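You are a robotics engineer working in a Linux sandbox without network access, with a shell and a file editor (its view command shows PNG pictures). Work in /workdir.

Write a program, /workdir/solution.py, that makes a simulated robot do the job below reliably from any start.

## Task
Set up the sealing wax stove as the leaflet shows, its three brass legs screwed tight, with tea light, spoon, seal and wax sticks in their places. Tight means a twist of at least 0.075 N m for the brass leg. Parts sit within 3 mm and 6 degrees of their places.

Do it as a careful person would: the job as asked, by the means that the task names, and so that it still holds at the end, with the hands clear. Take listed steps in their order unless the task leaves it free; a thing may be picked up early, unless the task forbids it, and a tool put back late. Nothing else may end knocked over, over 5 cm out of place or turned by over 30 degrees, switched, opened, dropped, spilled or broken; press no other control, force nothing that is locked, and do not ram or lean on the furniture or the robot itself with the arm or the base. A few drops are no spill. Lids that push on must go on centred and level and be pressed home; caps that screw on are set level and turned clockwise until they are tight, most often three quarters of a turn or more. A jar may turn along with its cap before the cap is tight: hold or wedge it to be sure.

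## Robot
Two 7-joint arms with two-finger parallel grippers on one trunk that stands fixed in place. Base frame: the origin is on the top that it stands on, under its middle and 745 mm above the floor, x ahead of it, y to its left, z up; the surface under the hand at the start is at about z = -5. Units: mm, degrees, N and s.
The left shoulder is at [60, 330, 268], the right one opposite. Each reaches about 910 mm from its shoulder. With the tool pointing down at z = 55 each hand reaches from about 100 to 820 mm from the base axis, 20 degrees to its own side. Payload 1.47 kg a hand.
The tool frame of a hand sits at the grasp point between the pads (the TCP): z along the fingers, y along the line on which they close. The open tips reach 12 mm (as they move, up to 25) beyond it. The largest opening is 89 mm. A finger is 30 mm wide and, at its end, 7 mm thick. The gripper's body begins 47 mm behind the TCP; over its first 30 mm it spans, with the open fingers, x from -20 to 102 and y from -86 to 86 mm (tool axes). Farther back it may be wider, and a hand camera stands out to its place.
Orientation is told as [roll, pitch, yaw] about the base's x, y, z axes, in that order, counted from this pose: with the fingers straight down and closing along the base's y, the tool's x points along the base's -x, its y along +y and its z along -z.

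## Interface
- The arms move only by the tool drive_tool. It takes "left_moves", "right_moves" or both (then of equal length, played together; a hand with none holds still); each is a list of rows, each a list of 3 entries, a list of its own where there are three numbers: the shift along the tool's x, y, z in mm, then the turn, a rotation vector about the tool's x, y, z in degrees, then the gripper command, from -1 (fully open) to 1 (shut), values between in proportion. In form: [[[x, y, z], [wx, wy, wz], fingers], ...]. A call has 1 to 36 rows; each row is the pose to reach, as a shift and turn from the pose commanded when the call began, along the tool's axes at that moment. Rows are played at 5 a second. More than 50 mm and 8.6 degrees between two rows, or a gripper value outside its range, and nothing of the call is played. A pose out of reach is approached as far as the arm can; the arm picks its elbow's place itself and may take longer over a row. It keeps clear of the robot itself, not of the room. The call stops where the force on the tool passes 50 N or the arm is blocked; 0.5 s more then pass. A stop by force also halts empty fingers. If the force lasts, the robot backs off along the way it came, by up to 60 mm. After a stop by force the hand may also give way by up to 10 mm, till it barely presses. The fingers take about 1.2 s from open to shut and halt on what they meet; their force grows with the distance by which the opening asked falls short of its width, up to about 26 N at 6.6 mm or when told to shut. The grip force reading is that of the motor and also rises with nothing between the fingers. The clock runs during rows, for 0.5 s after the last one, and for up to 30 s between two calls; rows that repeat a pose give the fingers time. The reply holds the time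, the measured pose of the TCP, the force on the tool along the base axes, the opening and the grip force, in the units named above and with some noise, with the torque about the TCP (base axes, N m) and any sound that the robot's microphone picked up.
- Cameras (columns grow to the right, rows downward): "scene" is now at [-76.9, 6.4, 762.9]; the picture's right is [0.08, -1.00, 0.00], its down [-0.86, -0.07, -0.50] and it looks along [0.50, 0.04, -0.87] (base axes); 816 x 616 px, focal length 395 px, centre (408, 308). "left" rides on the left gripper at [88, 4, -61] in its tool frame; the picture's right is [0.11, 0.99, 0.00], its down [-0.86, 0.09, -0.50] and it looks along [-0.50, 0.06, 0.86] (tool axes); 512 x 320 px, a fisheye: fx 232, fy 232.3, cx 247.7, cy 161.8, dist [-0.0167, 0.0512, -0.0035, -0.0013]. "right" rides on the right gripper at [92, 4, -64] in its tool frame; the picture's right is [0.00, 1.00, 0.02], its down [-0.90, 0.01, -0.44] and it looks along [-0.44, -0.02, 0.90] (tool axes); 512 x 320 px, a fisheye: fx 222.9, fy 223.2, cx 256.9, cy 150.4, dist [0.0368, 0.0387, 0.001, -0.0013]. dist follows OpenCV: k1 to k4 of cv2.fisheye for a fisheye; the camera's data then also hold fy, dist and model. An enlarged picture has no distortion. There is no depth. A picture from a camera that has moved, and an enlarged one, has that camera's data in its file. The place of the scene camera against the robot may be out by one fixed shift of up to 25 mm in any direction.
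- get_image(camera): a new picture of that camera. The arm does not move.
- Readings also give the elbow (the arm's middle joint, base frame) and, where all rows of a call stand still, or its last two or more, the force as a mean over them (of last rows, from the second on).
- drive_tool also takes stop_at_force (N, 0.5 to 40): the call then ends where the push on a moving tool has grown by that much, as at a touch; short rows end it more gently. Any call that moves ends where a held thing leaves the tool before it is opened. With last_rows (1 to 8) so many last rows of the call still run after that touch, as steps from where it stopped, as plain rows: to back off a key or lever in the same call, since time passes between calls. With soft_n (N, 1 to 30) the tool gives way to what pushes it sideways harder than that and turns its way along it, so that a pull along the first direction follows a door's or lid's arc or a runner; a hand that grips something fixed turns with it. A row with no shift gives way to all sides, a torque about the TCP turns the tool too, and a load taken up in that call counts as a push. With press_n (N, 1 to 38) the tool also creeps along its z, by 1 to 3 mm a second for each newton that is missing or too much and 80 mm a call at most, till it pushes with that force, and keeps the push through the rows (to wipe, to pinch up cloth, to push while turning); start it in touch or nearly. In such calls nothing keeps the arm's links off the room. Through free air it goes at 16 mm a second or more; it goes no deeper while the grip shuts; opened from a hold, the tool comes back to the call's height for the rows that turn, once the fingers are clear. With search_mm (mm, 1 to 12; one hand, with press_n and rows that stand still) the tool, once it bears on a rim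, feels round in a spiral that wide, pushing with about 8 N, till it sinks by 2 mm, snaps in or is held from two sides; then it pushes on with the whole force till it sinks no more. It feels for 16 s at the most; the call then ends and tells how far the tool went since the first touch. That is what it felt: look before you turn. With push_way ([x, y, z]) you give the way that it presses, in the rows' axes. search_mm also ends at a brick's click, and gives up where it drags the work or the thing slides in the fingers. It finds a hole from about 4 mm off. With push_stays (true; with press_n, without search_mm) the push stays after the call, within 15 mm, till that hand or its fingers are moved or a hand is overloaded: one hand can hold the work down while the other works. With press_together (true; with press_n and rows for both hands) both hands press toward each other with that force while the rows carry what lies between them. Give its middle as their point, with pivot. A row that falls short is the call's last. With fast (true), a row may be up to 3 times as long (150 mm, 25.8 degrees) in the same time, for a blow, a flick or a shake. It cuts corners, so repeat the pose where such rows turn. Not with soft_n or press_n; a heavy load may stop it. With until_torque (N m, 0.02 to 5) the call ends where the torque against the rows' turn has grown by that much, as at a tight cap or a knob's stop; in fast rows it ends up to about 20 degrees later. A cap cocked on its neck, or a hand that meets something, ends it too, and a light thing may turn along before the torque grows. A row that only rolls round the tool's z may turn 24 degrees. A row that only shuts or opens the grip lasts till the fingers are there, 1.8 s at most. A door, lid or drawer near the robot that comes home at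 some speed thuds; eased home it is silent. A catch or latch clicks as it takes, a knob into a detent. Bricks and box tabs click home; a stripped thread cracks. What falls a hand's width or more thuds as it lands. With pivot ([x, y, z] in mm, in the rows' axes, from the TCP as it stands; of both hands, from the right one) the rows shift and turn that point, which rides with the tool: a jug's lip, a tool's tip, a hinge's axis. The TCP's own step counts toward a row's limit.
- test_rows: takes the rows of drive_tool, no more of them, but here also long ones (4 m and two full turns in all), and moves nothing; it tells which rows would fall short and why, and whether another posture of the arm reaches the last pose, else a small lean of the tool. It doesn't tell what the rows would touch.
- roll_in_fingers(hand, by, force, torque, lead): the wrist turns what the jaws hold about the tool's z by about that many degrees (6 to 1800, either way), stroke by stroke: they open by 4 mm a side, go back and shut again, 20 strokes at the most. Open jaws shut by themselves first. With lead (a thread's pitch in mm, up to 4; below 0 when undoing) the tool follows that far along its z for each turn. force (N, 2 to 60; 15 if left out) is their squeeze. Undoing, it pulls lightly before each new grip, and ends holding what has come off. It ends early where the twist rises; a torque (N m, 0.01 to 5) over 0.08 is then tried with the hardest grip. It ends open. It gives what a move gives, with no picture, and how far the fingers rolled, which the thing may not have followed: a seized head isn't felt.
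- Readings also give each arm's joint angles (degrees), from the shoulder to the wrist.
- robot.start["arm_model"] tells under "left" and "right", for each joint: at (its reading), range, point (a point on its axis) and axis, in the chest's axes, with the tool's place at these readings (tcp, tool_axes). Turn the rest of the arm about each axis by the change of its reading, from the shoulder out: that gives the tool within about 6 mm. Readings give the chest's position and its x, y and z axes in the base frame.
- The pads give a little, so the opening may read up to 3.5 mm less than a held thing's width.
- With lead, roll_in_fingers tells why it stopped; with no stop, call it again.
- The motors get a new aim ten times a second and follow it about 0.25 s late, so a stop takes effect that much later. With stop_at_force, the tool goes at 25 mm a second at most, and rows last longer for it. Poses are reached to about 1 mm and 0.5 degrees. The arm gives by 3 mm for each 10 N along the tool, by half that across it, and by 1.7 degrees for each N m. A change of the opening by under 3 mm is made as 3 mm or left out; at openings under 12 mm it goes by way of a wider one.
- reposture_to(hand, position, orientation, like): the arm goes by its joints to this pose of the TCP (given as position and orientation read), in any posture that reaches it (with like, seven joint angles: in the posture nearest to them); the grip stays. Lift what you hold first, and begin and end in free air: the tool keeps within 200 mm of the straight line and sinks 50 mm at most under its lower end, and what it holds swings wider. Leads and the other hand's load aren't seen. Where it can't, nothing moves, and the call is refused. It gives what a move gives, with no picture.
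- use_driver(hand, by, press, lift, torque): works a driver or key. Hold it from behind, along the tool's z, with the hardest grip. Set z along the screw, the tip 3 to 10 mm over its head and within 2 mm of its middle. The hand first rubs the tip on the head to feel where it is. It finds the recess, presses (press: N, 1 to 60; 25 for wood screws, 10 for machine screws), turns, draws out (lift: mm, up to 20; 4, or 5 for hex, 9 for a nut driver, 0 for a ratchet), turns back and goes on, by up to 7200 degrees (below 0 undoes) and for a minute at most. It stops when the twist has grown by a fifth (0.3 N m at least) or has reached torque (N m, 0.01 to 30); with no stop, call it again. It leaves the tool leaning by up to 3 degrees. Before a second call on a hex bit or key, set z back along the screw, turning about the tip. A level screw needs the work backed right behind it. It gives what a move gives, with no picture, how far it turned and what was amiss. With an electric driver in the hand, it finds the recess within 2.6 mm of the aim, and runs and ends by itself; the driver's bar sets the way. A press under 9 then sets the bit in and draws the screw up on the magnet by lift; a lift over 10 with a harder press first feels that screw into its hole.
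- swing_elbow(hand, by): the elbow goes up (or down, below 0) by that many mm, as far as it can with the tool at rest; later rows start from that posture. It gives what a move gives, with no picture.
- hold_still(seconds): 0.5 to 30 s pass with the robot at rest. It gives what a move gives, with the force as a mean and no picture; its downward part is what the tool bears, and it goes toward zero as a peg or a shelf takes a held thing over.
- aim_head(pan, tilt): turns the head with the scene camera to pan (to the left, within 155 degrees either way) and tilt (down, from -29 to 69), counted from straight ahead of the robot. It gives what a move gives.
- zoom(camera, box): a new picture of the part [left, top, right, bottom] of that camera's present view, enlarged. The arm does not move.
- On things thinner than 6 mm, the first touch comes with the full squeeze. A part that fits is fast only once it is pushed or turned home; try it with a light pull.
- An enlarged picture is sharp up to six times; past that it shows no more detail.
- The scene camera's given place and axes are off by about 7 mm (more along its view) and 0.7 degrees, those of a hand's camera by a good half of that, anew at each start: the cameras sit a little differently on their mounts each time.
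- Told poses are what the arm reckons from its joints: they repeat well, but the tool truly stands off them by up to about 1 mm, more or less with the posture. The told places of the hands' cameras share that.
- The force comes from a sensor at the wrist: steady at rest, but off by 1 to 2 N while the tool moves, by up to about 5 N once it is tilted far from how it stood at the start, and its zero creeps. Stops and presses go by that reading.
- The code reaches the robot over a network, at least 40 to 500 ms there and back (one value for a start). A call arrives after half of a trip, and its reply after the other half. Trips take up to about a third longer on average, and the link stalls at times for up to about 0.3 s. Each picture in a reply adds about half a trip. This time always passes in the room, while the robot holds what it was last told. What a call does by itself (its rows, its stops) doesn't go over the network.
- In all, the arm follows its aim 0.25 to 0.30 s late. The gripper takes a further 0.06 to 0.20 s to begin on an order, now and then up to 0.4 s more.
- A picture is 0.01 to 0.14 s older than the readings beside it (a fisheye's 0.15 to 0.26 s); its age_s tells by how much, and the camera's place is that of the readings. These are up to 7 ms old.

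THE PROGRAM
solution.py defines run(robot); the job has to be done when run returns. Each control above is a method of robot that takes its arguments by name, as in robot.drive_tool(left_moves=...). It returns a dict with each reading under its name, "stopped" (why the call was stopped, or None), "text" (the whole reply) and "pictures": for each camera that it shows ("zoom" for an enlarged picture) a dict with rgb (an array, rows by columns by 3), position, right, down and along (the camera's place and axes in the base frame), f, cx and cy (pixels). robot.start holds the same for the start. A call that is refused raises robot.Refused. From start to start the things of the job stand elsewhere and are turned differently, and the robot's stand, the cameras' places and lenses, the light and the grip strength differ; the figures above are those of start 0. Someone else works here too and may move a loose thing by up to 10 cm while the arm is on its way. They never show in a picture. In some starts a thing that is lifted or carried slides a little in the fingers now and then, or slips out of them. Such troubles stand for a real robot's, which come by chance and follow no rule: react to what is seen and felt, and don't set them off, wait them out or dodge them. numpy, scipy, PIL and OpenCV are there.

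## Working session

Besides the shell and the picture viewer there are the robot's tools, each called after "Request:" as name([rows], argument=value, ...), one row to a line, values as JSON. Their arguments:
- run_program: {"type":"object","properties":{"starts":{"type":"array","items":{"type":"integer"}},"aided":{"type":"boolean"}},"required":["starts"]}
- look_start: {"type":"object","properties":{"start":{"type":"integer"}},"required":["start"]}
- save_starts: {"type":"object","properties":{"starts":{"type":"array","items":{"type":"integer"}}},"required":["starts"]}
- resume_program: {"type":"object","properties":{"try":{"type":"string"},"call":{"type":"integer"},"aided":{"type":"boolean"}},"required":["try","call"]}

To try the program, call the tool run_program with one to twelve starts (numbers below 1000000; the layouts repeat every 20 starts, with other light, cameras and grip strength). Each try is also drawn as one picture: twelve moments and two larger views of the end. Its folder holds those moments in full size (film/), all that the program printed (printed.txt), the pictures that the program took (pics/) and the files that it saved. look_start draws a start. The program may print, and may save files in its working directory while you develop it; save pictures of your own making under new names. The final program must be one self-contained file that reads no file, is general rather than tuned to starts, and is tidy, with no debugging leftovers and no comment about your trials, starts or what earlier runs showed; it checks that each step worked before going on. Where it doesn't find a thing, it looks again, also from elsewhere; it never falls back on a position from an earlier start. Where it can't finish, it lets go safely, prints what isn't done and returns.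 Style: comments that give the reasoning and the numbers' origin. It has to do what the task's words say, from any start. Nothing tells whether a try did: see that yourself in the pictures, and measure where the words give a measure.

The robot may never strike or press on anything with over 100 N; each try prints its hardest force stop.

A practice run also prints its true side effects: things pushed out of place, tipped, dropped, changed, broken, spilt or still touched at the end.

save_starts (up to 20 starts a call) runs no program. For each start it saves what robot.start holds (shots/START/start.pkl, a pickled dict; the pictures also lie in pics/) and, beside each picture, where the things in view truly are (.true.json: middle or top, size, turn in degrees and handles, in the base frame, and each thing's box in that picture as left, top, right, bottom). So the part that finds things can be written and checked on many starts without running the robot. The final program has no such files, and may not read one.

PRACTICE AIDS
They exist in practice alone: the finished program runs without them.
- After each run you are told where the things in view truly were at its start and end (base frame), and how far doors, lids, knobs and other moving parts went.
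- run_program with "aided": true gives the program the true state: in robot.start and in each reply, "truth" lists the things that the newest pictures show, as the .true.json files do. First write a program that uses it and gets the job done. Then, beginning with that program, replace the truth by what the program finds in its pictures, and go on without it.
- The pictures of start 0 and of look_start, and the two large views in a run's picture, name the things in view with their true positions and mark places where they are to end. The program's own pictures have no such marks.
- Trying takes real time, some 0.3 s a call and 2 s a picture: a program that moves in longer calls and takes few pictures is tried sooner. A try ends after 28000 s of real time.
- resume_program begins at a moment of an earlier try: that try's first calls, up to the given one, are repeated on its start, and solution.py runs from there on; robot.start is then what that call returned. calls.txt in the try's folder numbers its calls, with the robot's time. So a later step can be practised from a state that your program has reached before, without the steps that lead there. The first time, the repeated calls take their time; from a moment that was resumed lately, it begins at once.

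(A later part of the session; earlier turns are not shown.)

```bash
                found.append((cost + price + 50 * abs(way[2][2, 1]), way, inv(way[2]) @ thing.pose, width, opening, seats))
    return sorted(found, key=first)


def seat_goals(thing):
    return [(0, thing.seat @ turn) for turn in thing.turns()]


def spot_goals(bench, thing, upright):
    """(cost, pose) for setting a part down on bare, roomy places of the mat, standing or lying."""
    axes, height = max(thing.rests, key=lambda rest: (rest[0][2, 2] > 0.5) == upright)
    rest = pose(Z * height * thing.scale - axes @ thing.middle * [1, 1, 0], axes)
    spots = bench.on_base(list(product(range(-280, 281, 35), range(-100, 141, 30), [-22])))
    room = gaps(np.c_[spots + 8 * Z, np.zeros(len(spots))], [s for s in bench.solids(thing) if s not in bench.floors[:2]], 90.0)
    room -= np.hypot(*apply(rest, thing.points)[:, :2].T).max()
    cost = 0.05 * np.linalg.norm(spots - thing.seat[:3, 3], axis=1) + 0.4 * np.maximum(0, 55 - room)
    chosen = []
    for i in np.argsort(cost):
        if room[i] > 15 and len(chosen) < 6 and all(np.linalg.norm(spots[i] - spots[j]) > 60 for j in chosen):
            chosen.append(i)
    return [(cost[i], pose(spots[i], rot(Z, yaw)) @ rest) for i in chosen for yaw in range(0, 360, 20)]


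def placing(bench, arm, thing, grip, width, goals, seating):
    """(cost, q, arm, way, goal, opening) for the best of the goals that the arm can bring the part to, or None."""
    entry = thing.entry if seating else 0
    ways = [[shifted(goal @ inv(grip), Z * up) for up in (entry + (85 if seating else 55), entry + 6, 0)]
            for _, goal in goals]
    scene_eye, options = camera_pose(bench.camera.lens)[:3, 3], []
    for (cost, goal), way, (price, opening) in zip(goals, ways, leeway(bench, thing, ways, width) if ways else []):
        if price < np.inf:
            # The scene camera should see the part in the hand too, and from another side than the hand's camera.
            points = apply(way[1] @ grip, thing.points[::7])
            seen = in_sight(scene_eye, points, carried(way[1], hand_spheres(width))).mean()
            along = unit(scene_eye - points[0]) @ unit((way[1] @ arm.bracket)[:3, 3] - points[0])
            options.append((cost + price + 30 * (1 - seen) + 40 * max(0, along - 0.5), arm, way, goal, opening))
    if seating and type(thing) is Leg and len(options) < len(goals):
        return None  # the hand has to turn right round there
    shape, solids = np.r_[hand_spheres(width), carried(grip, thing.spheres())], bench.solids(thing)
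    return cheapest(options, lambda _, way: arm.posture_for(way, shape, solids))


def plan(bench, thing, holds, goals, seating):
    """(cost, q, arm, way, grip, width, opening) for the best pick from which one of the goals can be reached."""
    solids, placings, options = bench.solids(), {}, []
    for cost, way, grip, width, opening, seats in holds:
        if seating and not seats or len(options) > 100:
            continue
        for arm in bench.arms:
            key = (arm, width, *np.round((goals[0][1] @ inv(grip))[2], 2), round(np.linalg.norm(grip[:3, 3])),
                   round(grip[0, 3]))
            if key not in placings:  # holds that differ only by a turn about the vertical place alike
                placings[key] = placing(bench, arm, thing, grip, width, goals, seating)
            if placings[key]:
                stretch = 0.04 * np.linalg.norm(thing.centre - arm.chain.point[0])
                options.append((cost + placings[key][0] + stretch, arm, way, grip, width, opening))
    return cheapest(options, lambda arm, way: arm.posture_for(way, hand_spheres(WIDE), solids))


def pick(bench, thing, q, arm, way, grip, width, opening):
    above, near, tool = way
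    note("pick", thing.name, arm.hand, tool[:3, 3], orientation_of(tool[:3, :3]), "open", opening, "q", q)  # DEV
    arm.other.rest()
    arm.drive(opening=opening)
    arm.travel(q, above)
    try:
        if arm.touch(near, 8):
            raise Trouble(f"something is in the way to the {thing.name}")
        # A last look: the part may have been moved meanwhile, and the arm's own error drops out at this distance.
        view, solids = bench.look(arm, thing.centre, thing.radius + 20), bench.solids(thing)
        at = fit(thing, [view], thing.pose, (3, 3, 0.01, 0.01, 0.01, 0.3), solids)
        rating = rating_of(thing, [view], at, solids)
        judge(bench, "near", thing, [view], at, rating)  # DEV
        if rating < 0.6 * thing.sure or apart(thing, at, thing.pose)[0] > 3:
            raise Trouble(f"the {thing.name} is no longer where it was")
        shift = apply(at - thing.pose, thing.middle)
        arm.drive(shifted(near, shift))
        if arm.touch(shifted(tool, shift), 4) and np.linalg.norm((arm.measured() - tool)[:3, 3] - shift) > 2.5:
            raise Trouble(f"the fingers met something beside the {thing.name}")
        arm.drive(opening=0)
        if not -4 < arm.opening - width < 2.5:
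            arm.drive(opening=opening)
            raise Trouble(f"the fingers missed the {thing.name}")
        arm.held, arm.grip, thing.pose = thing, grip, None
    finally:
        arm.drive(shifted(arm.aim, (near - tool)[:3, 3]), step=5)
        arm.drive(above)


def weigh_up(bench, arm, seating):
    """Where the held part truly is, by the hand's camera and the scene camera; also corrects arm.grip.

    Over the base, each view is first shifted to fit the base itself, so that only the part's place against the base
    counts. Gives the part's pose and how far the arm truly stands from its told place.
    """
    thing, solids = arm.held, bench.solids()
    at = arm.measured() @ arm.grip
    middle = apply(at, thing.middle)
    views = [bench.look(eye, (middle + at[:3, 3]) / 2, thing.radius + 35) for eye in (arm, None)]
    tool, stray = arm.measured(), np.zeros(3)
    if seating:
        thing.pose = at
        for view in views[::-1]:
            seen = fit(bench.base, [view], bench.base.pose, (1, 1, 0.01, 0.001, 0.001, 0.001), bench.solids(), (2.5, 1.5, 1))
            stray = (bench.base.pose - seen)[:3, 3]
            view.told = shifted(view.told, stray)
            note("stray", view.camera.name, stray)  # DEV
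        thing.pose = None
    tool = shifted(tool, stray)
    at = tool @ arm.grip
    # Between the pads it can only slide and turn in their plane.
    shifts = np.array(list(product(np.arange(-12, 12.1, 1.5), [0], np.arange(-12, 15.1, 1.5)))) @ tool[:3, :3].T
    pads, tried = tool @ pose((0, 0, tip_reach(arm.opening) - 6)), []
    for pitch in range(-24, 25, 6):
        turned = pads @ pose(axes=rot(Y, pitch)) @ inv(pads) @ at
        ratings = sum(rate(thing, view, turned, shifts, 1.5, solids) for view in views)
        tried.append((ratings.max(), shifted(turned, shifts[ratings.argmax()])))
    kept = best_fit(thing, views, [at], (0.7, 0.3, 0.4, 0.2, 0.3, 0.5), solids, tool[:3, :3])
    slid = best_fit(thing, views, [at] + [start for _, start in sorted(tried, key=first)[-2:]], (5, 0.4, 5, 1, 8, 3), solids, tool[:3, :3])
    rating, at = slid if slid[0] > 1.08 * kept[0] else kept
    judge(bench, "held", thing, views, at, rating)  # DEV
    change = inv(tool) @ at @ inv(arm.grip)  # DEV
    note("grip change", apply(inv(tool) @ at - arm.grip, thing.middle), rotvec(change[:3, :3]), "kept %.2f slid %.2f" % (kept[0], slid[0]))  # DEV
    arm.grip = inv(tool) @ at
    return stray


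def line_up(bench, arm, goal, height, seating):
    """Bring the held part to a height straight over the goal; gives the tool's told pose with the part at the goal."""
    thing = arm.held
    for _ in range(4):
        stray = weigh_up(bench, arm, seating)
        now = arm.measured() @ arm.grip
        wanted = shifted(alike(thing, goal, now), -stray)
        tool = wanted @ inv(arm.grip)
        off, turned = apart(thing, shifted(wanted, height * Z), now)
        note("line up", off, turned)  # DEV
        if turned > 25:
            raise Trouble(f"the {thing.name} has turned too far in the fingers")
        arm.settle_at(shifted(tool, height * Z))
        if off < 1.5 and turned < 2:
            break
    return tool


def put(bench, arm, width, goals, seating):
    """Carry the held part to the best of the goals, lower it until it bears, and let go."""
    thing = arm.held
    choice = placing(bench, arm, thing, arm.grip, width, goals, seating)
    if not choice:
        raise Trouble(f"no room to set the {thing.name} down")
    _, q, _, (above, near, tool), goal, opening = choice
    note("put", thing.name, seating, tool[:3, 3], orientation_of(tool[:3, :3]), "open", opening, "q", q)  # DEV
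    height = (near - tool)[2, 3]
    arm.travel(q, above, level=type(thing) is Spoon)
    try:
        arm.touch(near, 8)
        if seating:
            insert(bench, arm, goal, height)
        else:
            tool = line_up(bench, arm, goal, height, False)
            arm.touch(shifted(tool, -5 * Z))
        arm.held, thing.pose = None, goal
        if seating and type(thing) is Leg:
            screw(arm, thing)
        arm.drive(opening=opening)
    finally:
        arm.drive(shifted(arm.aim, (height + 15) * Z), step=5)
        arm.drive(above)


def insert(bench, arm, goal, height):
    thing = arm.held
    proud = 5 if type(thing) is Leg else 1.3  # a leg sinks only to the start of its thread
    for _ in range(3):
        tool = line_up(bench, arm, goal, height, True)
        arm.touch(shifted(tool, -2.5 * Z))
        note("short of seat", arm.measured()[2, 3] - tool[2, 3])  # DEV
        if arm.measured()[2, 3] - tool[2, 3] > proud:
            arm.drive(settle=2, press_n=6, search_mm=2.5, push_way=(-arm.aim[2, :3]).tolist())
            note("short of seat after search", arm.measured()[2, 3] - tool[2, 3])  # DEV
        if arm.measured()[2, 3] - tool[2, 3] <= proud:
            return
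        arm.drive(shifted(tool, height * Z), step=4)
    raise Trouble(f"the {thing.name} does not go into its seat")


def screw(arm, leg):
    for _ in range(4):
        reply = arm.call("roll_in_fingers", hand=arm.hand, by=1800, lead=leg.scale, torque=0.1)
        arm.aim = arm.measured()
        if "twist" in reply["text"]:
            break
    arm.drive(opening=leg.width + 8)
    if arm.q[6] > 60:
        arm.drive(arm.aim @ pose(axes=rot(Z, -120)), turn=20)
    arm.drive(opening=0)
    for _ in range(8):
        arm.drive(arm.aim @ pose(axes=rot(Z, 7)), turn=3.5, settle=0, until_torque=0.16)


def is_seated(bench, thing, arm):
    """Whether the hand's camera and the scene camera both show the part in its place."""
    thing.pose = thing.seat
    solids = bench.solids(thing)
    views = []
    for _ in range(2):
        arm = bench.hover(apply(thing.seat, thing.points[thing.points[:, 2] > thing.middle[2]][::9]), views, arms=[arm], but=thing)
        views.append(bench.look(arm, thing.centre, thing.radius + 35))
    rating, at = best_fit(thing, views, [thing.seat, shifted(thing.seat, 0.7 * thing.entry * Z)], (2, 2, 3, 3, 3, 4), solids)
    off, turned = apart(thing, at, thing.seat)
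    judge(bench, "seated", thing, views, at, rating)  # DEV
    note("seated?", apply(at - thing.seat, thing.middle), turned)  # DEV
    return rating > 0.5 * thing.sure and off < 2.2 and turned < 5


def set_aside(bench, thing, holds):
    """Move a part to a roomy spot on the mat, standing if the hand can manage that. Gives whether it was moved."""
    for upright in sorted({True, thing.upright}, reverse=True):
        goals = spot_goals(bench, thing, upright)
        choice = plan(bench, thing, holds, goals, False) if goals else None
        if choice:
            pick(bench, thing, *choice[1:])
            put(bench, choice[2], choice[5], goals, False)
            return True
    return False


def advance(bench, thing):
    """One pick and place that brings a part nearer to its seat."""
    bench.check_others(thing)
    bench.locate(thing)
    holds = picks(bench, thing)
    choice = plan(bench, thing, holds, seat_goals(thing), True) if thing.upright else None
    if choice:
        pick(bench, thing, *choice[1:])
        put(bench, choice[2], choice[5], seat_goals(thing), True)
        thing.done = is_seated(bench, thing, choice[2])
    elif not set_aside(bench, thing, holds):
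        raise Trouble(f"no hand can take the {thing.name}")


def run(robot):
    bench = Bench(robot)
    try:
        bench.set_up()
        for thing in bench.things:
            for _ in range(4):
                try:
                    advance(bench, thing)
                except Trouble as trouble:
                    note("TROUBLE", trouble)  # DEV
                    for arm in bench.arms:
                        if arm.held:
                            put(bench, arm, arm.opening, spot_goals(bench, arm.held, True), False)
                if thing.done:
                    break
    finally:
        finish(bench)  # DEV
E
python - <<'E'
p='/workdir/src/arm.py'; s=open(p).read()
s=s.replace('''    def play(self''','''    def settle_at(self, target):
        """Move to the target, and then once more by what the readings say is left, which can be half a millimetre."""
        self.drive(target, step=4, turn=3, settle=2)
        left = (target - self.measured())[:3, 3]
        if 0.15 < np.linalg.norm(left) < 1.5:
            self.drive(shifted(target, left), settle=2)

    def touch(self, target, step=1.5):
        """Move gently toward the target; gives whether something stopped the hand on the way.

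        The force reading wavers by a newton or two on the move, so a stop counts only if it comes twice in one place.
        """
        for _ in range(6):
            before = self.measured()
            if not self.drive(target, step=step, stop_at_force=5)["stopped"]:
                return False
            if np.linalg.norm((self.measured() - before)[:3, 3]) < 0.5:
                break
            step = min(step, 2)
        return True

    def play(self''')
open(p,'w').write(s)
p='/workdir/src/parts.py'; s=open(p).read()
s=s.replace("        self.done = False\n","        self.not_at = []  # where a close look showed that it is not\n        self.done = False\n")
open(p,'w').write(s)
E
cat > exp/hooks.py <<'E'


import pickle,time
np.set_printoptions(precision=2,suppress=True,linewidth=220)
LOG=open('log.txt','w'); SHOTS=[]; KEEP=[]; STATE=dict(n=0,truth={},t0=time.process_time())
def note(*a): print('#%d'%STATE['n'],*['%.2f'%v if isinstance(v,float) else v for v in a],file=LOG,flush=True)
def trace(b,name,kw,r):
    STATE['n']+=1
    if r.get('truth') and name=='zoom': STATE['truth']=r['truth']+[t for t in STATE['truth'] if t['name'] not in {u['name'] for u in r['truth']}]
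    h=kw.get('hand') or ('left' if 'left_moves' in kw else 'right' if 'right_moves' in kw else None)
    extra=[l[:150] for l in r['text'].split('\n') if not l.startswith(('left_','right_','chest','head pan','time_s')) and 'joints allow' not in l]
    if h and 'time_s' in r:
        print('   ',STATE['n'],name[:5],h[0],r['time_s'],r[h+'_position'],r[h+'_orientation'],'F',r[h+'_force'],r[h+'_torque'],'w',r[h+'_grip_width'],r[h+'_gripper_force'],'q7',r[h+'_joint angles'][6],'dq %.0f'%np.abs(np.array(r[h+'_joint angles'])-kw['like']).max() if 'like' in kw else '',extra or '','S' if r['stopped'] else '',file=LOG,flush=True)
    elif name=='hold_still' and any('ound' in l or 'heard' in l for l in extra): print('   ',STATE['n'],extra,file=LOG,flush=True)
def judge(b,tag,t,views,at,rating):
    c=apply(at,Z*8*t.scale if isinstance(t,TeaLight) else t.middle)
    T=[u for u in STATE['truth'] if t.name.split()[0] in u['name'] and t.name.split()[-1] in u['name']]
    e=min(T,key=lambda u:np.linalg.norm(c-u['centre'])) if T else None
    note(f'[{len(SHOTS)}]',tag,t.name,float(rating),c.round(1),'tilt %.1f'%np.degrees(np.arccos(np.clip(at[2,2],-1,1))),*(('err',(c-e['centre']).round(1),'tt',e['tilt']) if e else ()))
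    row=[]; solids=b.solids(t)
    for v in views:
        p,_,_=outline(t,v,at,110); p=apply(at,p); ok=v.sees(p,solids); px=v.project(p); w=300
        m=(px.min(0)+px.max(0))/2; k=w/2/(np.ptp(px,axis=0).max()*.8)
        im=cv2.warpAffine((255*(v.rgb[:,:,::-1]/255)**.7).astype('u1'),np.array([[k,0,w/2-k*m[0]],[0,k,w/2-k*m[1]]]),(w,w),flags=cv2.INTER_CUBIC)
        for q,o in zip((px-m)*k+w/2,ok): cv2.circle(im,(int(round(q[0])),int(round(q[1]))),1,(255,255,0) if o else (255,0,255),-1)
        cv2.putText(im,f'{len(SHOTS)} {tag} {rating:.2f}',(3,14),0,.5,(0,255,255)); row.append(cv2.imencode('.jpg',im)[1])
    SHOTS.append((tag+' '+t.name,row))
    KEEP.append(dict(tag=tag,i=b.things.index(t),at=at,poses=[u.pose for u in b.things],done=[u.done for u in b.things],base=b.base.pose,s=t.scale,truth=e,grips=[a.grip for a in b.arms],readings={k:v for k,v in b.readings.items() if k.startswith(('left_','right_'))},
        views=[dict(png=cv2.imencode('.jpg',v.rgb,[1,98,cv2.IMWRITE_JPEG_SAMPLING_FACTOR,cv2.IMWRITE_JPEG_SAMPLING_FACTOR_444])[1],told=v.told,f=v.f,centre=v.centre,arms=v.arms.astype('f4'),cam=(v.camera.name,v.camera.mount,v.camera.white)) for v in views if tag!='found']))
def finish(b):
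    note('END',[t.done for t in b.things],'cpu',time.process_time()-STATE['t0'])
    pickle.dump(SHOTS,open('shots.pkl','wb')); pickle.dump(KEEP,open('keep.pkl','wb'))
E
cat > mk.sh <<'E'
#!/bin/sh
# ./mk.sh -> dev build with hooks; ./mk.sh final -> DEV lines stripped
cd /workdir; F="src/kin.py src/body.py src/room.py src/arm.py src/view.py src/parts.py src/calib.py src/bench.py src/job.py"
if [ "$1" = final ]; then cat $F | grep -v '# DEV$' > solution.py; else cat $F exp/hooks.py "$@" > solution.py; fi
python -m py_compile solution.py; wc -l solution.py
E
cat > show.py <<'E'
import pickle,sys,re,glob,cv2
from mont import mont
ims=[]
for r in sys.argv[1].split(','):
    S=pickle.load(open(sorted(glob.glob(f'runs/*_start{r}'))[-1]+'/shots.pkl','rb'))
    ims+=[cv2.imdecode(j,1) for i,(t,row) in enumerate(S) if re.search(sys.argv[2],f'[{i}] {t}') for j in row]
c=int(sys.argv[3]) if len(sys.argv)>3 else 6
mont(ims[:48],c,'pics/m.png',min(300,1600//c))
E
./mk.sh
```

```text
1701 solution.py
```

Request:
run_program(starts=[113,102], aided=true)

```text
start 113: the program ran to its end; ended at 2427 s after 1187 calls; force stops 3, the hardest at 63 N; side effects: none; picture: runs/013_start113/film.png
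truly, at the start (base frame, mm): red wax stick middle [237.0, -300.0, 43.0], turned 79.0 degrees; blue wax stick middle [216.0, -331.0, 43.0], turned 179.0 degrees; tea light middle [385.0, 23.0, 11.0], turned 99.0 degrees; wooden stove ring middle [300.0, 278.0, 7.0], turned 72.0 degrees; melting spoon middle [301.0, -222.0, 16.0], turned 13.0 degrees; seal stamp middle [165.0, -239.0, 42.0], turned 36.0 degrees; brass leg middle [237.0, 297.0, -1.0], turned -149.0 degrees; brass leg middle [218.0, -69.0, 11.0], turned 150.0 degrees; brass leg middle [250.0, 74.0, 11.0], turned -125.0 degrees; leaflet middle [585.0, -54.0, 124.0], turned -90.0 degrees; marble stove base middle [296.0, -57.0, 46.0], turned -90.0 degrees; green project board middle [316.0, -56.0, 4.0], turned -90.0 degrees
truly, at the end (base frame, mm): red wax stick middle [332.0, -113.0, 50.0], turned 0.0 degrees; blue wax stick middle [333.0, -146.0, 50.0], turned 91.0 degrees; tea light middle [296.0, -8.0, 26.0], turned -179.0 degrees; wooden stove ring middle [317.0, 140.0, 8.0], turned 158.0 degrees; melting spoon middle [296.0, -49.0, 62.0], turned -89.0 degrees; seal stamp middle [165.0, -239.0, 42.0], turned 36.0 degrees; brass leg middle [326.0, -26.0, 52.0], turned -120.0 degrees; brass leg middle [291.0, -42.0, 33.0], turned 58.0 degrees; brass leg middle [296.0, 27.0, 52.0], turned 117.0 degrees; marble stove base middle [296.0, -56.0, 46.0], turned -90.0 degrees; green project board middle [316.0, -57.0, 4.0], turned -90.0 degrees; leaflet middle [585.0, -54.0, 124.0], turned -90.0 degrees

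start 102: the program ran to its end; ended at 4343 s after 1776 calls; force stops 0; side effects: none; picture: runs/013_start102/film.png
truly, at the start (base frame, mm): red wax stick middle [247.0, -264.0, 48.0], turned 82.0 degrees; blue wax stick middle [269.0, -224.0, 48.0], turned 175.0 degrees; tea light middle [471.0, -45.0, 18.0], turned -111.0 degrees; wooden stove ring middle [447.0, 300.0, 15.0], turned -146.0 degrees; melting spoon middle [417.0, -174.0, 23.0], turned 81.0 degrees; seal stamp middle [208.0, -286.0, 47.0], turned 57.0 degrees; brass leg middle [273.0, 297.0, 18.0], turned -102.0 degrees; brass leg middle [234.0, 110.0, 18.0], turned 110.0 degrees; brass leg middle [203.0, 141.0, 18.0], turned -166.0 degrees; leaflet middle [610.0, 12.0, 132.0], turned -89.0 degrees; marble stove base middle [321.0, 6.0, 51.0], turned -89.0 degrees; green project board middle [340.0, 7.0, 12.0], turned -89.0 degrees
truly, at the end (base frame, mm): red wax stick middle [357.0, -46.0, 55.0], turned 1.0 degrees; blue wax stick middle [357.0, -78.0, 55.0], turned -180.0 degrees; tea light middle [320.0, 52.0, 32.0], turned 111.0 degrees; wooden stove ring middle [322.0, 51.0, 68.0], turned 153.0 degrees; melting spoon middle [326.0, 12.0, 78.0], turned -100.0 degrees; seal stamp middle [296.0, -68.0, 62.0], turned 34.0 degrees; brass leg middle [423.0, 140.0, 36.0], turned -146.0 degrees; brass leg middle [292.0, 34.0, 57.0], turned -135.0 degrees; brass leg middle [320.0, 85.0, 57.0], turned 170.0 degrees; marble stove base middle [321.0, 6.0, 51.0], turned -89.0 degrees; green project board middle [340.0, 6.0, 12.0], turned -89.0 degrees; leaflet middle [610.0, 12.0, 132.0], turned -89.0 degrees
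```

```bash
cd /workdir; ls; ls runs; wc -l src/*.py; cat mk.sh
```

```text
__pycache__
calib.pkl
dev.py
exp
mk.sh
mont.py
old
pics
runs
shots
show.py
solution.py
src
start0
v1.py
v2.py
v3.py
v4.py
v5.py
v6.py
v7.py
v8.py
002_start0
003_start2
003_start26
003_start28
003_start4
004_start0
005_start0
006_start108
006_start113
007_start100
007_start101
007_start102
007_start103
007_start104
007_start105
007_start106
007_start107
007_start109
008_start110
008_start111
008_start112
008_start114
008_start115
008_start116
008_start117
008_start118
008_start119
009_start102
010_start102
011_start102
012_start102
013_start102
013_start113
  235 src/arm.py
  260 src/bench.py
   52 src/body.py
   73 src/calib.py
  294 src/job.py
  131 src/kin.py
  323 src/parts.py
   71 src/room.py
  230 src/view.py
 1669 total
#!/bin/sh
# ./mk.sh -> dev build with hooks; ./mk.sh final -> DEV lines stripped
cd /workdir; F="src/kin.py src/body.py src/room.py src/arm.py src/view.py src/parts.py src/calib.py src/bench.py src/job.py"
if [ "$1" = final ]; then cat $F | grep -v '# DEV$' > solution.py; else cat $F exp/hooks.py "$@" > solution.py; fi
python -m py_compile solution.py; wc -l solution.py
```

```bash
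cd /workdir; cat src/job.py
```

```text
def leeway(bench, thing, ways, width):
    """For each way of the hand, (cost, opening): the widest opening round this width that leaves room to spare."""
    ways = np.array(ways)
    ways = np.concatenate([ways, (ways[:, 1:] + ways[:, :-1]) / 2], 1)
    others = [solid for solid in bench.solids(thing) if solid not in bench.floors]
    openings, costs = np.minimum(width + np.array([16, 8, 4.5]), WIDE), []
    for opening, price in zip(openings, (0, 5, 14)):
        shape = np.r_[hand_spheres(opening), hand_spheres(width)]
        shape[shape[:, 3] > 12, 3] += 3  # the gripper's body is known less well than its fingers
        spheres = carried(ways, shape)
        room, floor = gaps(spheres, others, 8.0).min((1, 2)), gaps(spheres, bench.floors, 2.0).min((1, 2))
        costs.append(np.where((room > 0.8) & (floor > 0.5), price + 0.8 * (8 - room) ** 2, np.inf))
    return zip(np.min(costs, 0), openings[np.argmin(costs, 0)])


def picks(bench, thing):
    """(cost, way, grip, width, opening, fit for seating) for each hold that the hand has room for, the best first."""
    if not thing.upright:
        thing.pose = alike(thing, thing.pose, pose(axes=np.array([Z, np.cross(thing.pose[:3, 2], Z), 0 * Z]).T))
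    top = apply(thing.pose, thing.points)[:, 2].max()
    found = []
    for cost, hold, width, seats in thing.holds():
        tools = [tool for tool in thing.pose @ np.array(thing.turns()) @ hold
                 if tool[2, 2] < -0.42 and abs(tool[2, 1]) < 0.53]
        ways = []
        for tool in tools:
            # Out between the pads until the tips clear the part, then back along the fingers.
            up = unit(Z - tool[:3, 1] * tool[2, 1])
            tips = apply(tool, [(x, 0, tip_reach(width)) for x in (-16, 16)])[:, 2].min()
            near = shifted(tool, up * max(top - tips + 5, 18))
            ways.append([shifted(near, 25 * Z - 40 * tool[:3, 2]), near, tool])
        for way, (price, opening) in zip(ways, leeway(bench, thing, ways, width) if ways else []):
            if price < np.inf:
                found.append((cost + price + 50 * abs(way[2][2, 1]), way, inv(way[2]) @ thing.pose, width, opening, seats))
    return sorted(found, key=first)


def seat_goals(thing):
    return [(0, thing.seat @ turn) for turn in thing.turns()]


def spot_goals(bench, thing, upright):
    """(cost, pose) for setting a part down on bare, roomy places of the mat, standing or lying."""
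    axes, height = max(thing.rests, key=lambda rest: (rest[0][2, 2] > 0.5) == upright)
    rest = pose(Z * height * thing.scale - axes @ thing.middle * [1, 1, 0], axes)
    spots = bench.on_base(list(product(range(-280, 281, 35), range(-100, 141, 30), [-22])))
    room = gaps(np.c_[spots + 8 * Z, np.zeros(len(spots))], [s for s in bench.solids(thing) if s not in bench.floors[:2]], 90.0)
    room -= np.hypot(*apply(rest, thing.points)[:, :2].T).max()
    cost = 0.05 * np.linalg.norm(spots - thing.seat[:3, 3], axis=1) + 0.4 * np.maximum(0, 55 - room)
    chosen = []
    for i in np.argsort(cost):
        if room[i] > 15 and len(chosen) < 6 and all(np.linalg.norm(spots[i] - spots[j]) > 60 for j in chosen):
            chosen.append(i)
    return [(cost[i], pose(spots[i], rot(Z, yaw)) @ rest) for i in chosen for yaw in range(0, 360, 20)]


def placing(bench, arm, thing, grip, width, goals, seating):
    """(cost, q, arm, way, goal, opening) for the best of the goals that the arm can bring the part to, or None."""
    entry = thing.entry if seating else 0
    ways = [[shifted(goal @ inv(grip), Z * up) for up in (entry + (85 if seating else 55), entry + 6, 0)]
            for _, goal in goals]
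    scene_eye, options = camera_pose(bench.camera.lens)[:3, 3], []
    for (cost, goal), way, (price, opening) in zip(goals, ways, leeway(bench, thing, ways, width) if ways else []):
        if price < np.inf:
            # The scene camera should see the part in the hand too, and from another side than the hand's camera.
            points = apply(way[1] @ grip, thing.points[::7])
            seen = in_sight(scene_eye, points, carried(way[1], hand_spheres(width))).mean()
            along = unit(scene_eye - points[0]) @ unit((way[1] @ arm.bracket)[:3, 3] - points[0])
            options.append((cost + price + 30 * (1 - seen) + 40 * max(0, along - 0.5), arm, way, goal, opening))
    if seating and type(thing) is Leg and len(options) < len(goals):
        return None  # the hand has to turn right round there
    shape, solids = np.r_[hand_spheres(width), carried(grip, thing.spheres())], bench.solids(thing)
    return cheapest(options, lambda _, way: arm.posture_for(way, shape, solids))


def plan(bench, thing, holds, goals, seating):
    """(cost, q, arm, way, grip, width, opening) for the best pick from which one of the goals can be reached."""
    solids, placings, options = bench.solids(), {}, []
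    for cost, way, grip, width, opening, seats in holds:
        if seating and not seats or len(options) > 100:
            continue
        for arm in bench.arms:
            key = (arm, width, *np.round((goals[0][1] @ inv(grip))[2], 2), round(np.linalg.norm(grip[:3, 3])),
                   round(grip[0, 3]))
            if key not in placings:  # holds that differ only by a turn about the vertical place alike
                placings[key] = placing(bench, arm, thing, grip, width, goals, seating)
            if placings[key]:
                stretch = 0.04 * np.linalg.norm(thing.centre - arm.chain.point[0])
                options.append((cost + placings[key][0] + stretch, arm, way, grip, width, opening))
    return cheapest(options, lambda arm, way: arm.posture_for(way, hand_spheres(WIDE), solids))


def pick(bench, thing, q, arm, way, grip, width, opening):
    above, near, tool = way
    note("pick", thing.name, arm.hand, tool[:3, 3], orientation_of(tool[:3, :3]), "open", opening, "q", q)  # DEV
    arm.other.rest()
    arm.drive(opening=opening)
    arm.travel(q, above)
    try:
        if arm.touch(near, 8):
            raise Trouble(f"something is in the way to the {thing.name}")
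        # A last look: the part may have been moved meanwhile, and the arm's own error drops out at this distance.
        view, solids = bench.look(arm, thing.centre, thing.radius + 20), bench.solids(thing)
        at = fit(thing, [view], thing.pose, (3, 3, 0.01, 0.01, 0.01, 0.3), solids)
        rating = rating_of(thing, [view], at, solids)
        judge(bench, "near", thing, [view], at, rating)  # DEV
        if rating < 0.6 * thing.sure or apart(thing, at, thing.pose)[0] > 3:
            raise Trouble(f"the {thing.name} is no longer where it was")
        shift = apply(at - thing.pose, thing.middle)
        arm.drive(shifted(near, shift))
        if arm.touch(shifted(tool, shift), 4) and np.linalg.norm((arm.measured() - tool)[:3, 3] - shift) > 2.5:
            raise Trouble(f"the fingers met something beside the {thing.name}")
        arm.drive(opening=0)
        if not -4 < arm.opening - width < 2.5:
            arm.drive(opening=opening)
            raise Trouble(f"the fingers missed the {thing.name}")
        arm.held, arm.grip, thing.pose = thing, grip, None
    finally:
        arm.drive(shifted(arm.aim, (near - tool)[:3, 3]), step=5)
        arm.drive(above)


def weigh_up(bench, arm, seating):
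    """Where the held part truly is, by the hand's camera and the scene camera; also corrects arm.grip.

    Over the base, each view is first shifted to fit the base itself, so that only the part's place against the base
    counts. Gives the part's pose and how far the arm truly stands from its told place.
    """
    thing, solids = arm.held, bench.solids()
    at = arm.measured() @ arm.grip
    middle = apply(at, thing.middle)
    views = [bench.look(eye, (middle + at[:3, 3]) / 2, thing.radius + 35) for eye in (arm, None)]
    tool, stray = arm.measured(), np.zeros(3)
    if seating:
        thing.pose = at
        for view in views[::-1]:
            seen = fit(bench.base, [view], bench.base.pose, (1, 1, 0.01, 0.001, 0.001, 0.001), bench.solids(), (2.5, 1.5, 1))
            stray = (bench.base.pose - seen)[:3, 3]
            view.told = shifted(view.told, stray)
            note("stray", view.camera.name, stray)  # DEV
        thing.pose = None
    tool = shifted(tool, stray)
    at = tool @ arm.grip
    # Between the pads it can only slide and turn in their plane.
    shifts = np.array(list(product(np.arange(-12, 12.1, 1.5), [0], np.arange(-12, 15.1, 1.5)))) @ tool[:3, :3].T
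    pads, tried = tool @ pose((0, 0, tip_reach(arm.opening) - 6)), []
    for pitch in range(-24, 25, 6):
        turned = pads @ pose(axes=rot(Y, pitch)) @ inv(pads) @ at
        ratings = sum(rate(thing, view, turned, shifts, 1.5, solids) for view in views)
        tried.append((ratings.max(), shifted(turned, shifts[ratings.argmax()])))
    kept = best_fit(thing, views, [at], (0.7, 0.3, 0.4, 0.2, 0.3, 0.5), solids, tool[:3, :3])
    slid = best_fit(thing, views, [at] + [start for _, start in sorted(tried, key=first)[-2:]], (5, 0.4, 5, 1, 8, 3), solids, tool[:3, :3])
    rating, at = slid if slid[0] > 1.08 * kept[0] else kept
    judge(bench, "held", thing, views, at, rating)  # DEV
    change = inv(tool) @ at @ inv(arm.grip)  # DEV
    note("grip change", apply(inv(tool) @ at - arm.grip, thing.middle), rotvec(change[:3, :3]), "kept %.2f slid %.2f" % (kept[0], slid[0]))  # DEV
    arm.grip = inv(tool) @ at
    return stray


def line_up(bench, arm, goal, height, seating):
    """Bring the held part to a height straight over the goal; gives the tool's told pose with the part at the goal."""
    thing = arm.held
    for _ in range(4):
        stray = weigh_up(bench, arm, seating)
        now = arm.measured() @ arm.grip
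        wanted = shifted(alike(thing, goal, now), -stray)
        tool = wanted @ inv(arm.grip)
        off, turned = apart(thing, shifted(wanted, height * Z), now)
        note("line up", off, turned)  # DEV
        if turned > 25:
            raise Trouble(f"the {thing.name} has turned too far in the fingers")
        arm.settle_at(shifted(tool, height * Z))
        if off < 1.5 and turned < 2:
            break
    return tool


def put(bench, arm, width, goals, seating):
    """Carry the held part to the best of the goals, lower it until it bears, and let go."""
    thing = arm.held
    choice = placing(bench, arm, thing, arm.grip, width, goals, seating)
    if not choice:
        raise Trouble(f"no room to set the {thing.name} down")
    _, q, _, (above, near, tool), goal, opening = choice
    note("put", thing.name, seating, tool[:3, 3], orientation_of(tool[:3, :3]), "open", opening, "q", q)  # DEV
    height = (near - tool)[2, 3]
    arm.travel(q, above, level=type(thing) is Spoon)
    try:
        arm.touch(near, 8)
        if seating:
            insert(bench, arm, goal, height)
        else:
            tool = line_up(bench, arm, goal, height, False)
            arm.touch(shifted(tool, -5 * Z))
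        arm.held, thing.pose = None, goal
        if seating and type(thing) is Leg:
            screw(arm, thing)
        arm.drive(opening=opening)
    finally:
        arm.drive(shifted(arm.aim, (height + 15) * Z), step=5)
        arm.drive(above)


def insert(bench, arm, goal, height):
    thing = arm.held
    proud = 5 if type(thing) is Leg else 1.3  # a leg sinks only to the start of its thread
    for _ in range(3):
        tool = line_up(bench, arm, goal, height, True)
        arm.touch(shifted(tool, -2.5 * Z))
        note("short of seat", arm.measured()[2, 3] - tool[2, 3])  # DEV
        if arm.measured()[2, 3] - tool[2, 3] > proud:
            arm.drive(settle=2, press_n=6, search_mm=2.5, push_way=(-arm.aim[2, :3]).tolist())
            note("short of seat after search", arm.measured()[2, 3] - tool[2, 3])  # DEV
        if arm.measured()[2, 3] - tool[2, 3] <= proud:
            return
        arm.drive(shifted(tool, height * Z), step=4)
    raise Trouble(f"the {thing.name} does not go into its seat")


def screw(arm, leg):
    for _ in range(4):
        reply = arm.call("roll_in_fingers", hand=arm.hand, by=1800, lead=leg.scale, torque=0.1)
        arm.aim = arm.measured()
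        if "twist" in reply["text"]:
            break
    arm.drive(opening=leg.width + 8)
    if arm.q[6] > 60:
        arm.drive(arm.aim @ pose(axes=rot(Z, -120)), turn=20)
    arm.drive(opening=0)
    for _ in range(8):
        arm.drive(arm.aim @ pose(axes=rot(Z, 7)), turn=3.5, settle=0, until_torque=0.16)


def is_seated(bench, thing, arm):
    """Whether the hand's camera and the scene camera both show the part in its place."""
    thing.pose = thing.seat
    solids = bench.solids(thing)
    views = []
    for _ in range(2):
        arm = bench.hover(apply(thing.seat, thing.points[thing.points[:, 2] > thing.middle[2]][::9]), views, arms=[arm], but=thing)
        views.append(bench.look(arm, thing.centre, thing.radius + 35))
    rating, at = best_fit(thing, views, [thing.seat, shifted(thing.seat, 0.7 * thing.entry * Z)], (2, 2, 3, 3, 3, 4), solids)
    off, turned = apart(thing, at, thing.seat)
    judge(bench, "seated", thing, views, at, rating)  # DEV
    note("seated?", apply(at - thing.seat, thing.middle), turned)  # DEV
    return rating > 0.5 * thing.sure and off < 2.2 and turned < 5


def set_aside(bench, thing, holds):
    """Move a part to a roomy spot on the mat, standing if the hand can manage that. Gives whether it was moved."""
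    for upright in sorted({True, thing.upright}, reverse=True):
        goals = spot_goals(bench, thing, upright)
        choice = plan(bench, thing, holds, goals, False) if goals else None
        if choice:
            pick(bench, thing, *choice[1:])
            put(bench, choice[2], choice[5], goals, False)
            return True
    return False


def advance(bench, thing):
    """One pick and place that brings a part nearer to its seat."""
    bench.check_others(thing)
    bench.locate(thing)
    holds = picks(bench, thing)
    choice = plan(bench, thing, holds, seat_goals(thing), True) if thing.upright else None
    if choice:
        pick(bench, thing, *choice[1:])
        put(bench, choice[2], choice[5], seat_goals(thing), True)
        thing.done = is_seated(bench, thing, choice[2])
    elif not set_aside(bench, thing, holds):
        raise Trouble(f"no hand can take the {thing.name}")


def run(robot):
    bench = Bench(robot)
    try:
        bench.set_up()
        for thing in bench.things:
            for _ in range(4):
                try:
                    advance(bench, thing)
                except Trouble as trouble:
                    note("TROUBLE", trouble)  # DEV
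                    for arm in bench.arms:
                        if arm.held:
                            put(bench, arm, arm.opening, spot_goals(bench, arm.held, True), False)
                if thing.done:
                    break
    finally:
        finish(bench)  # DEV
```

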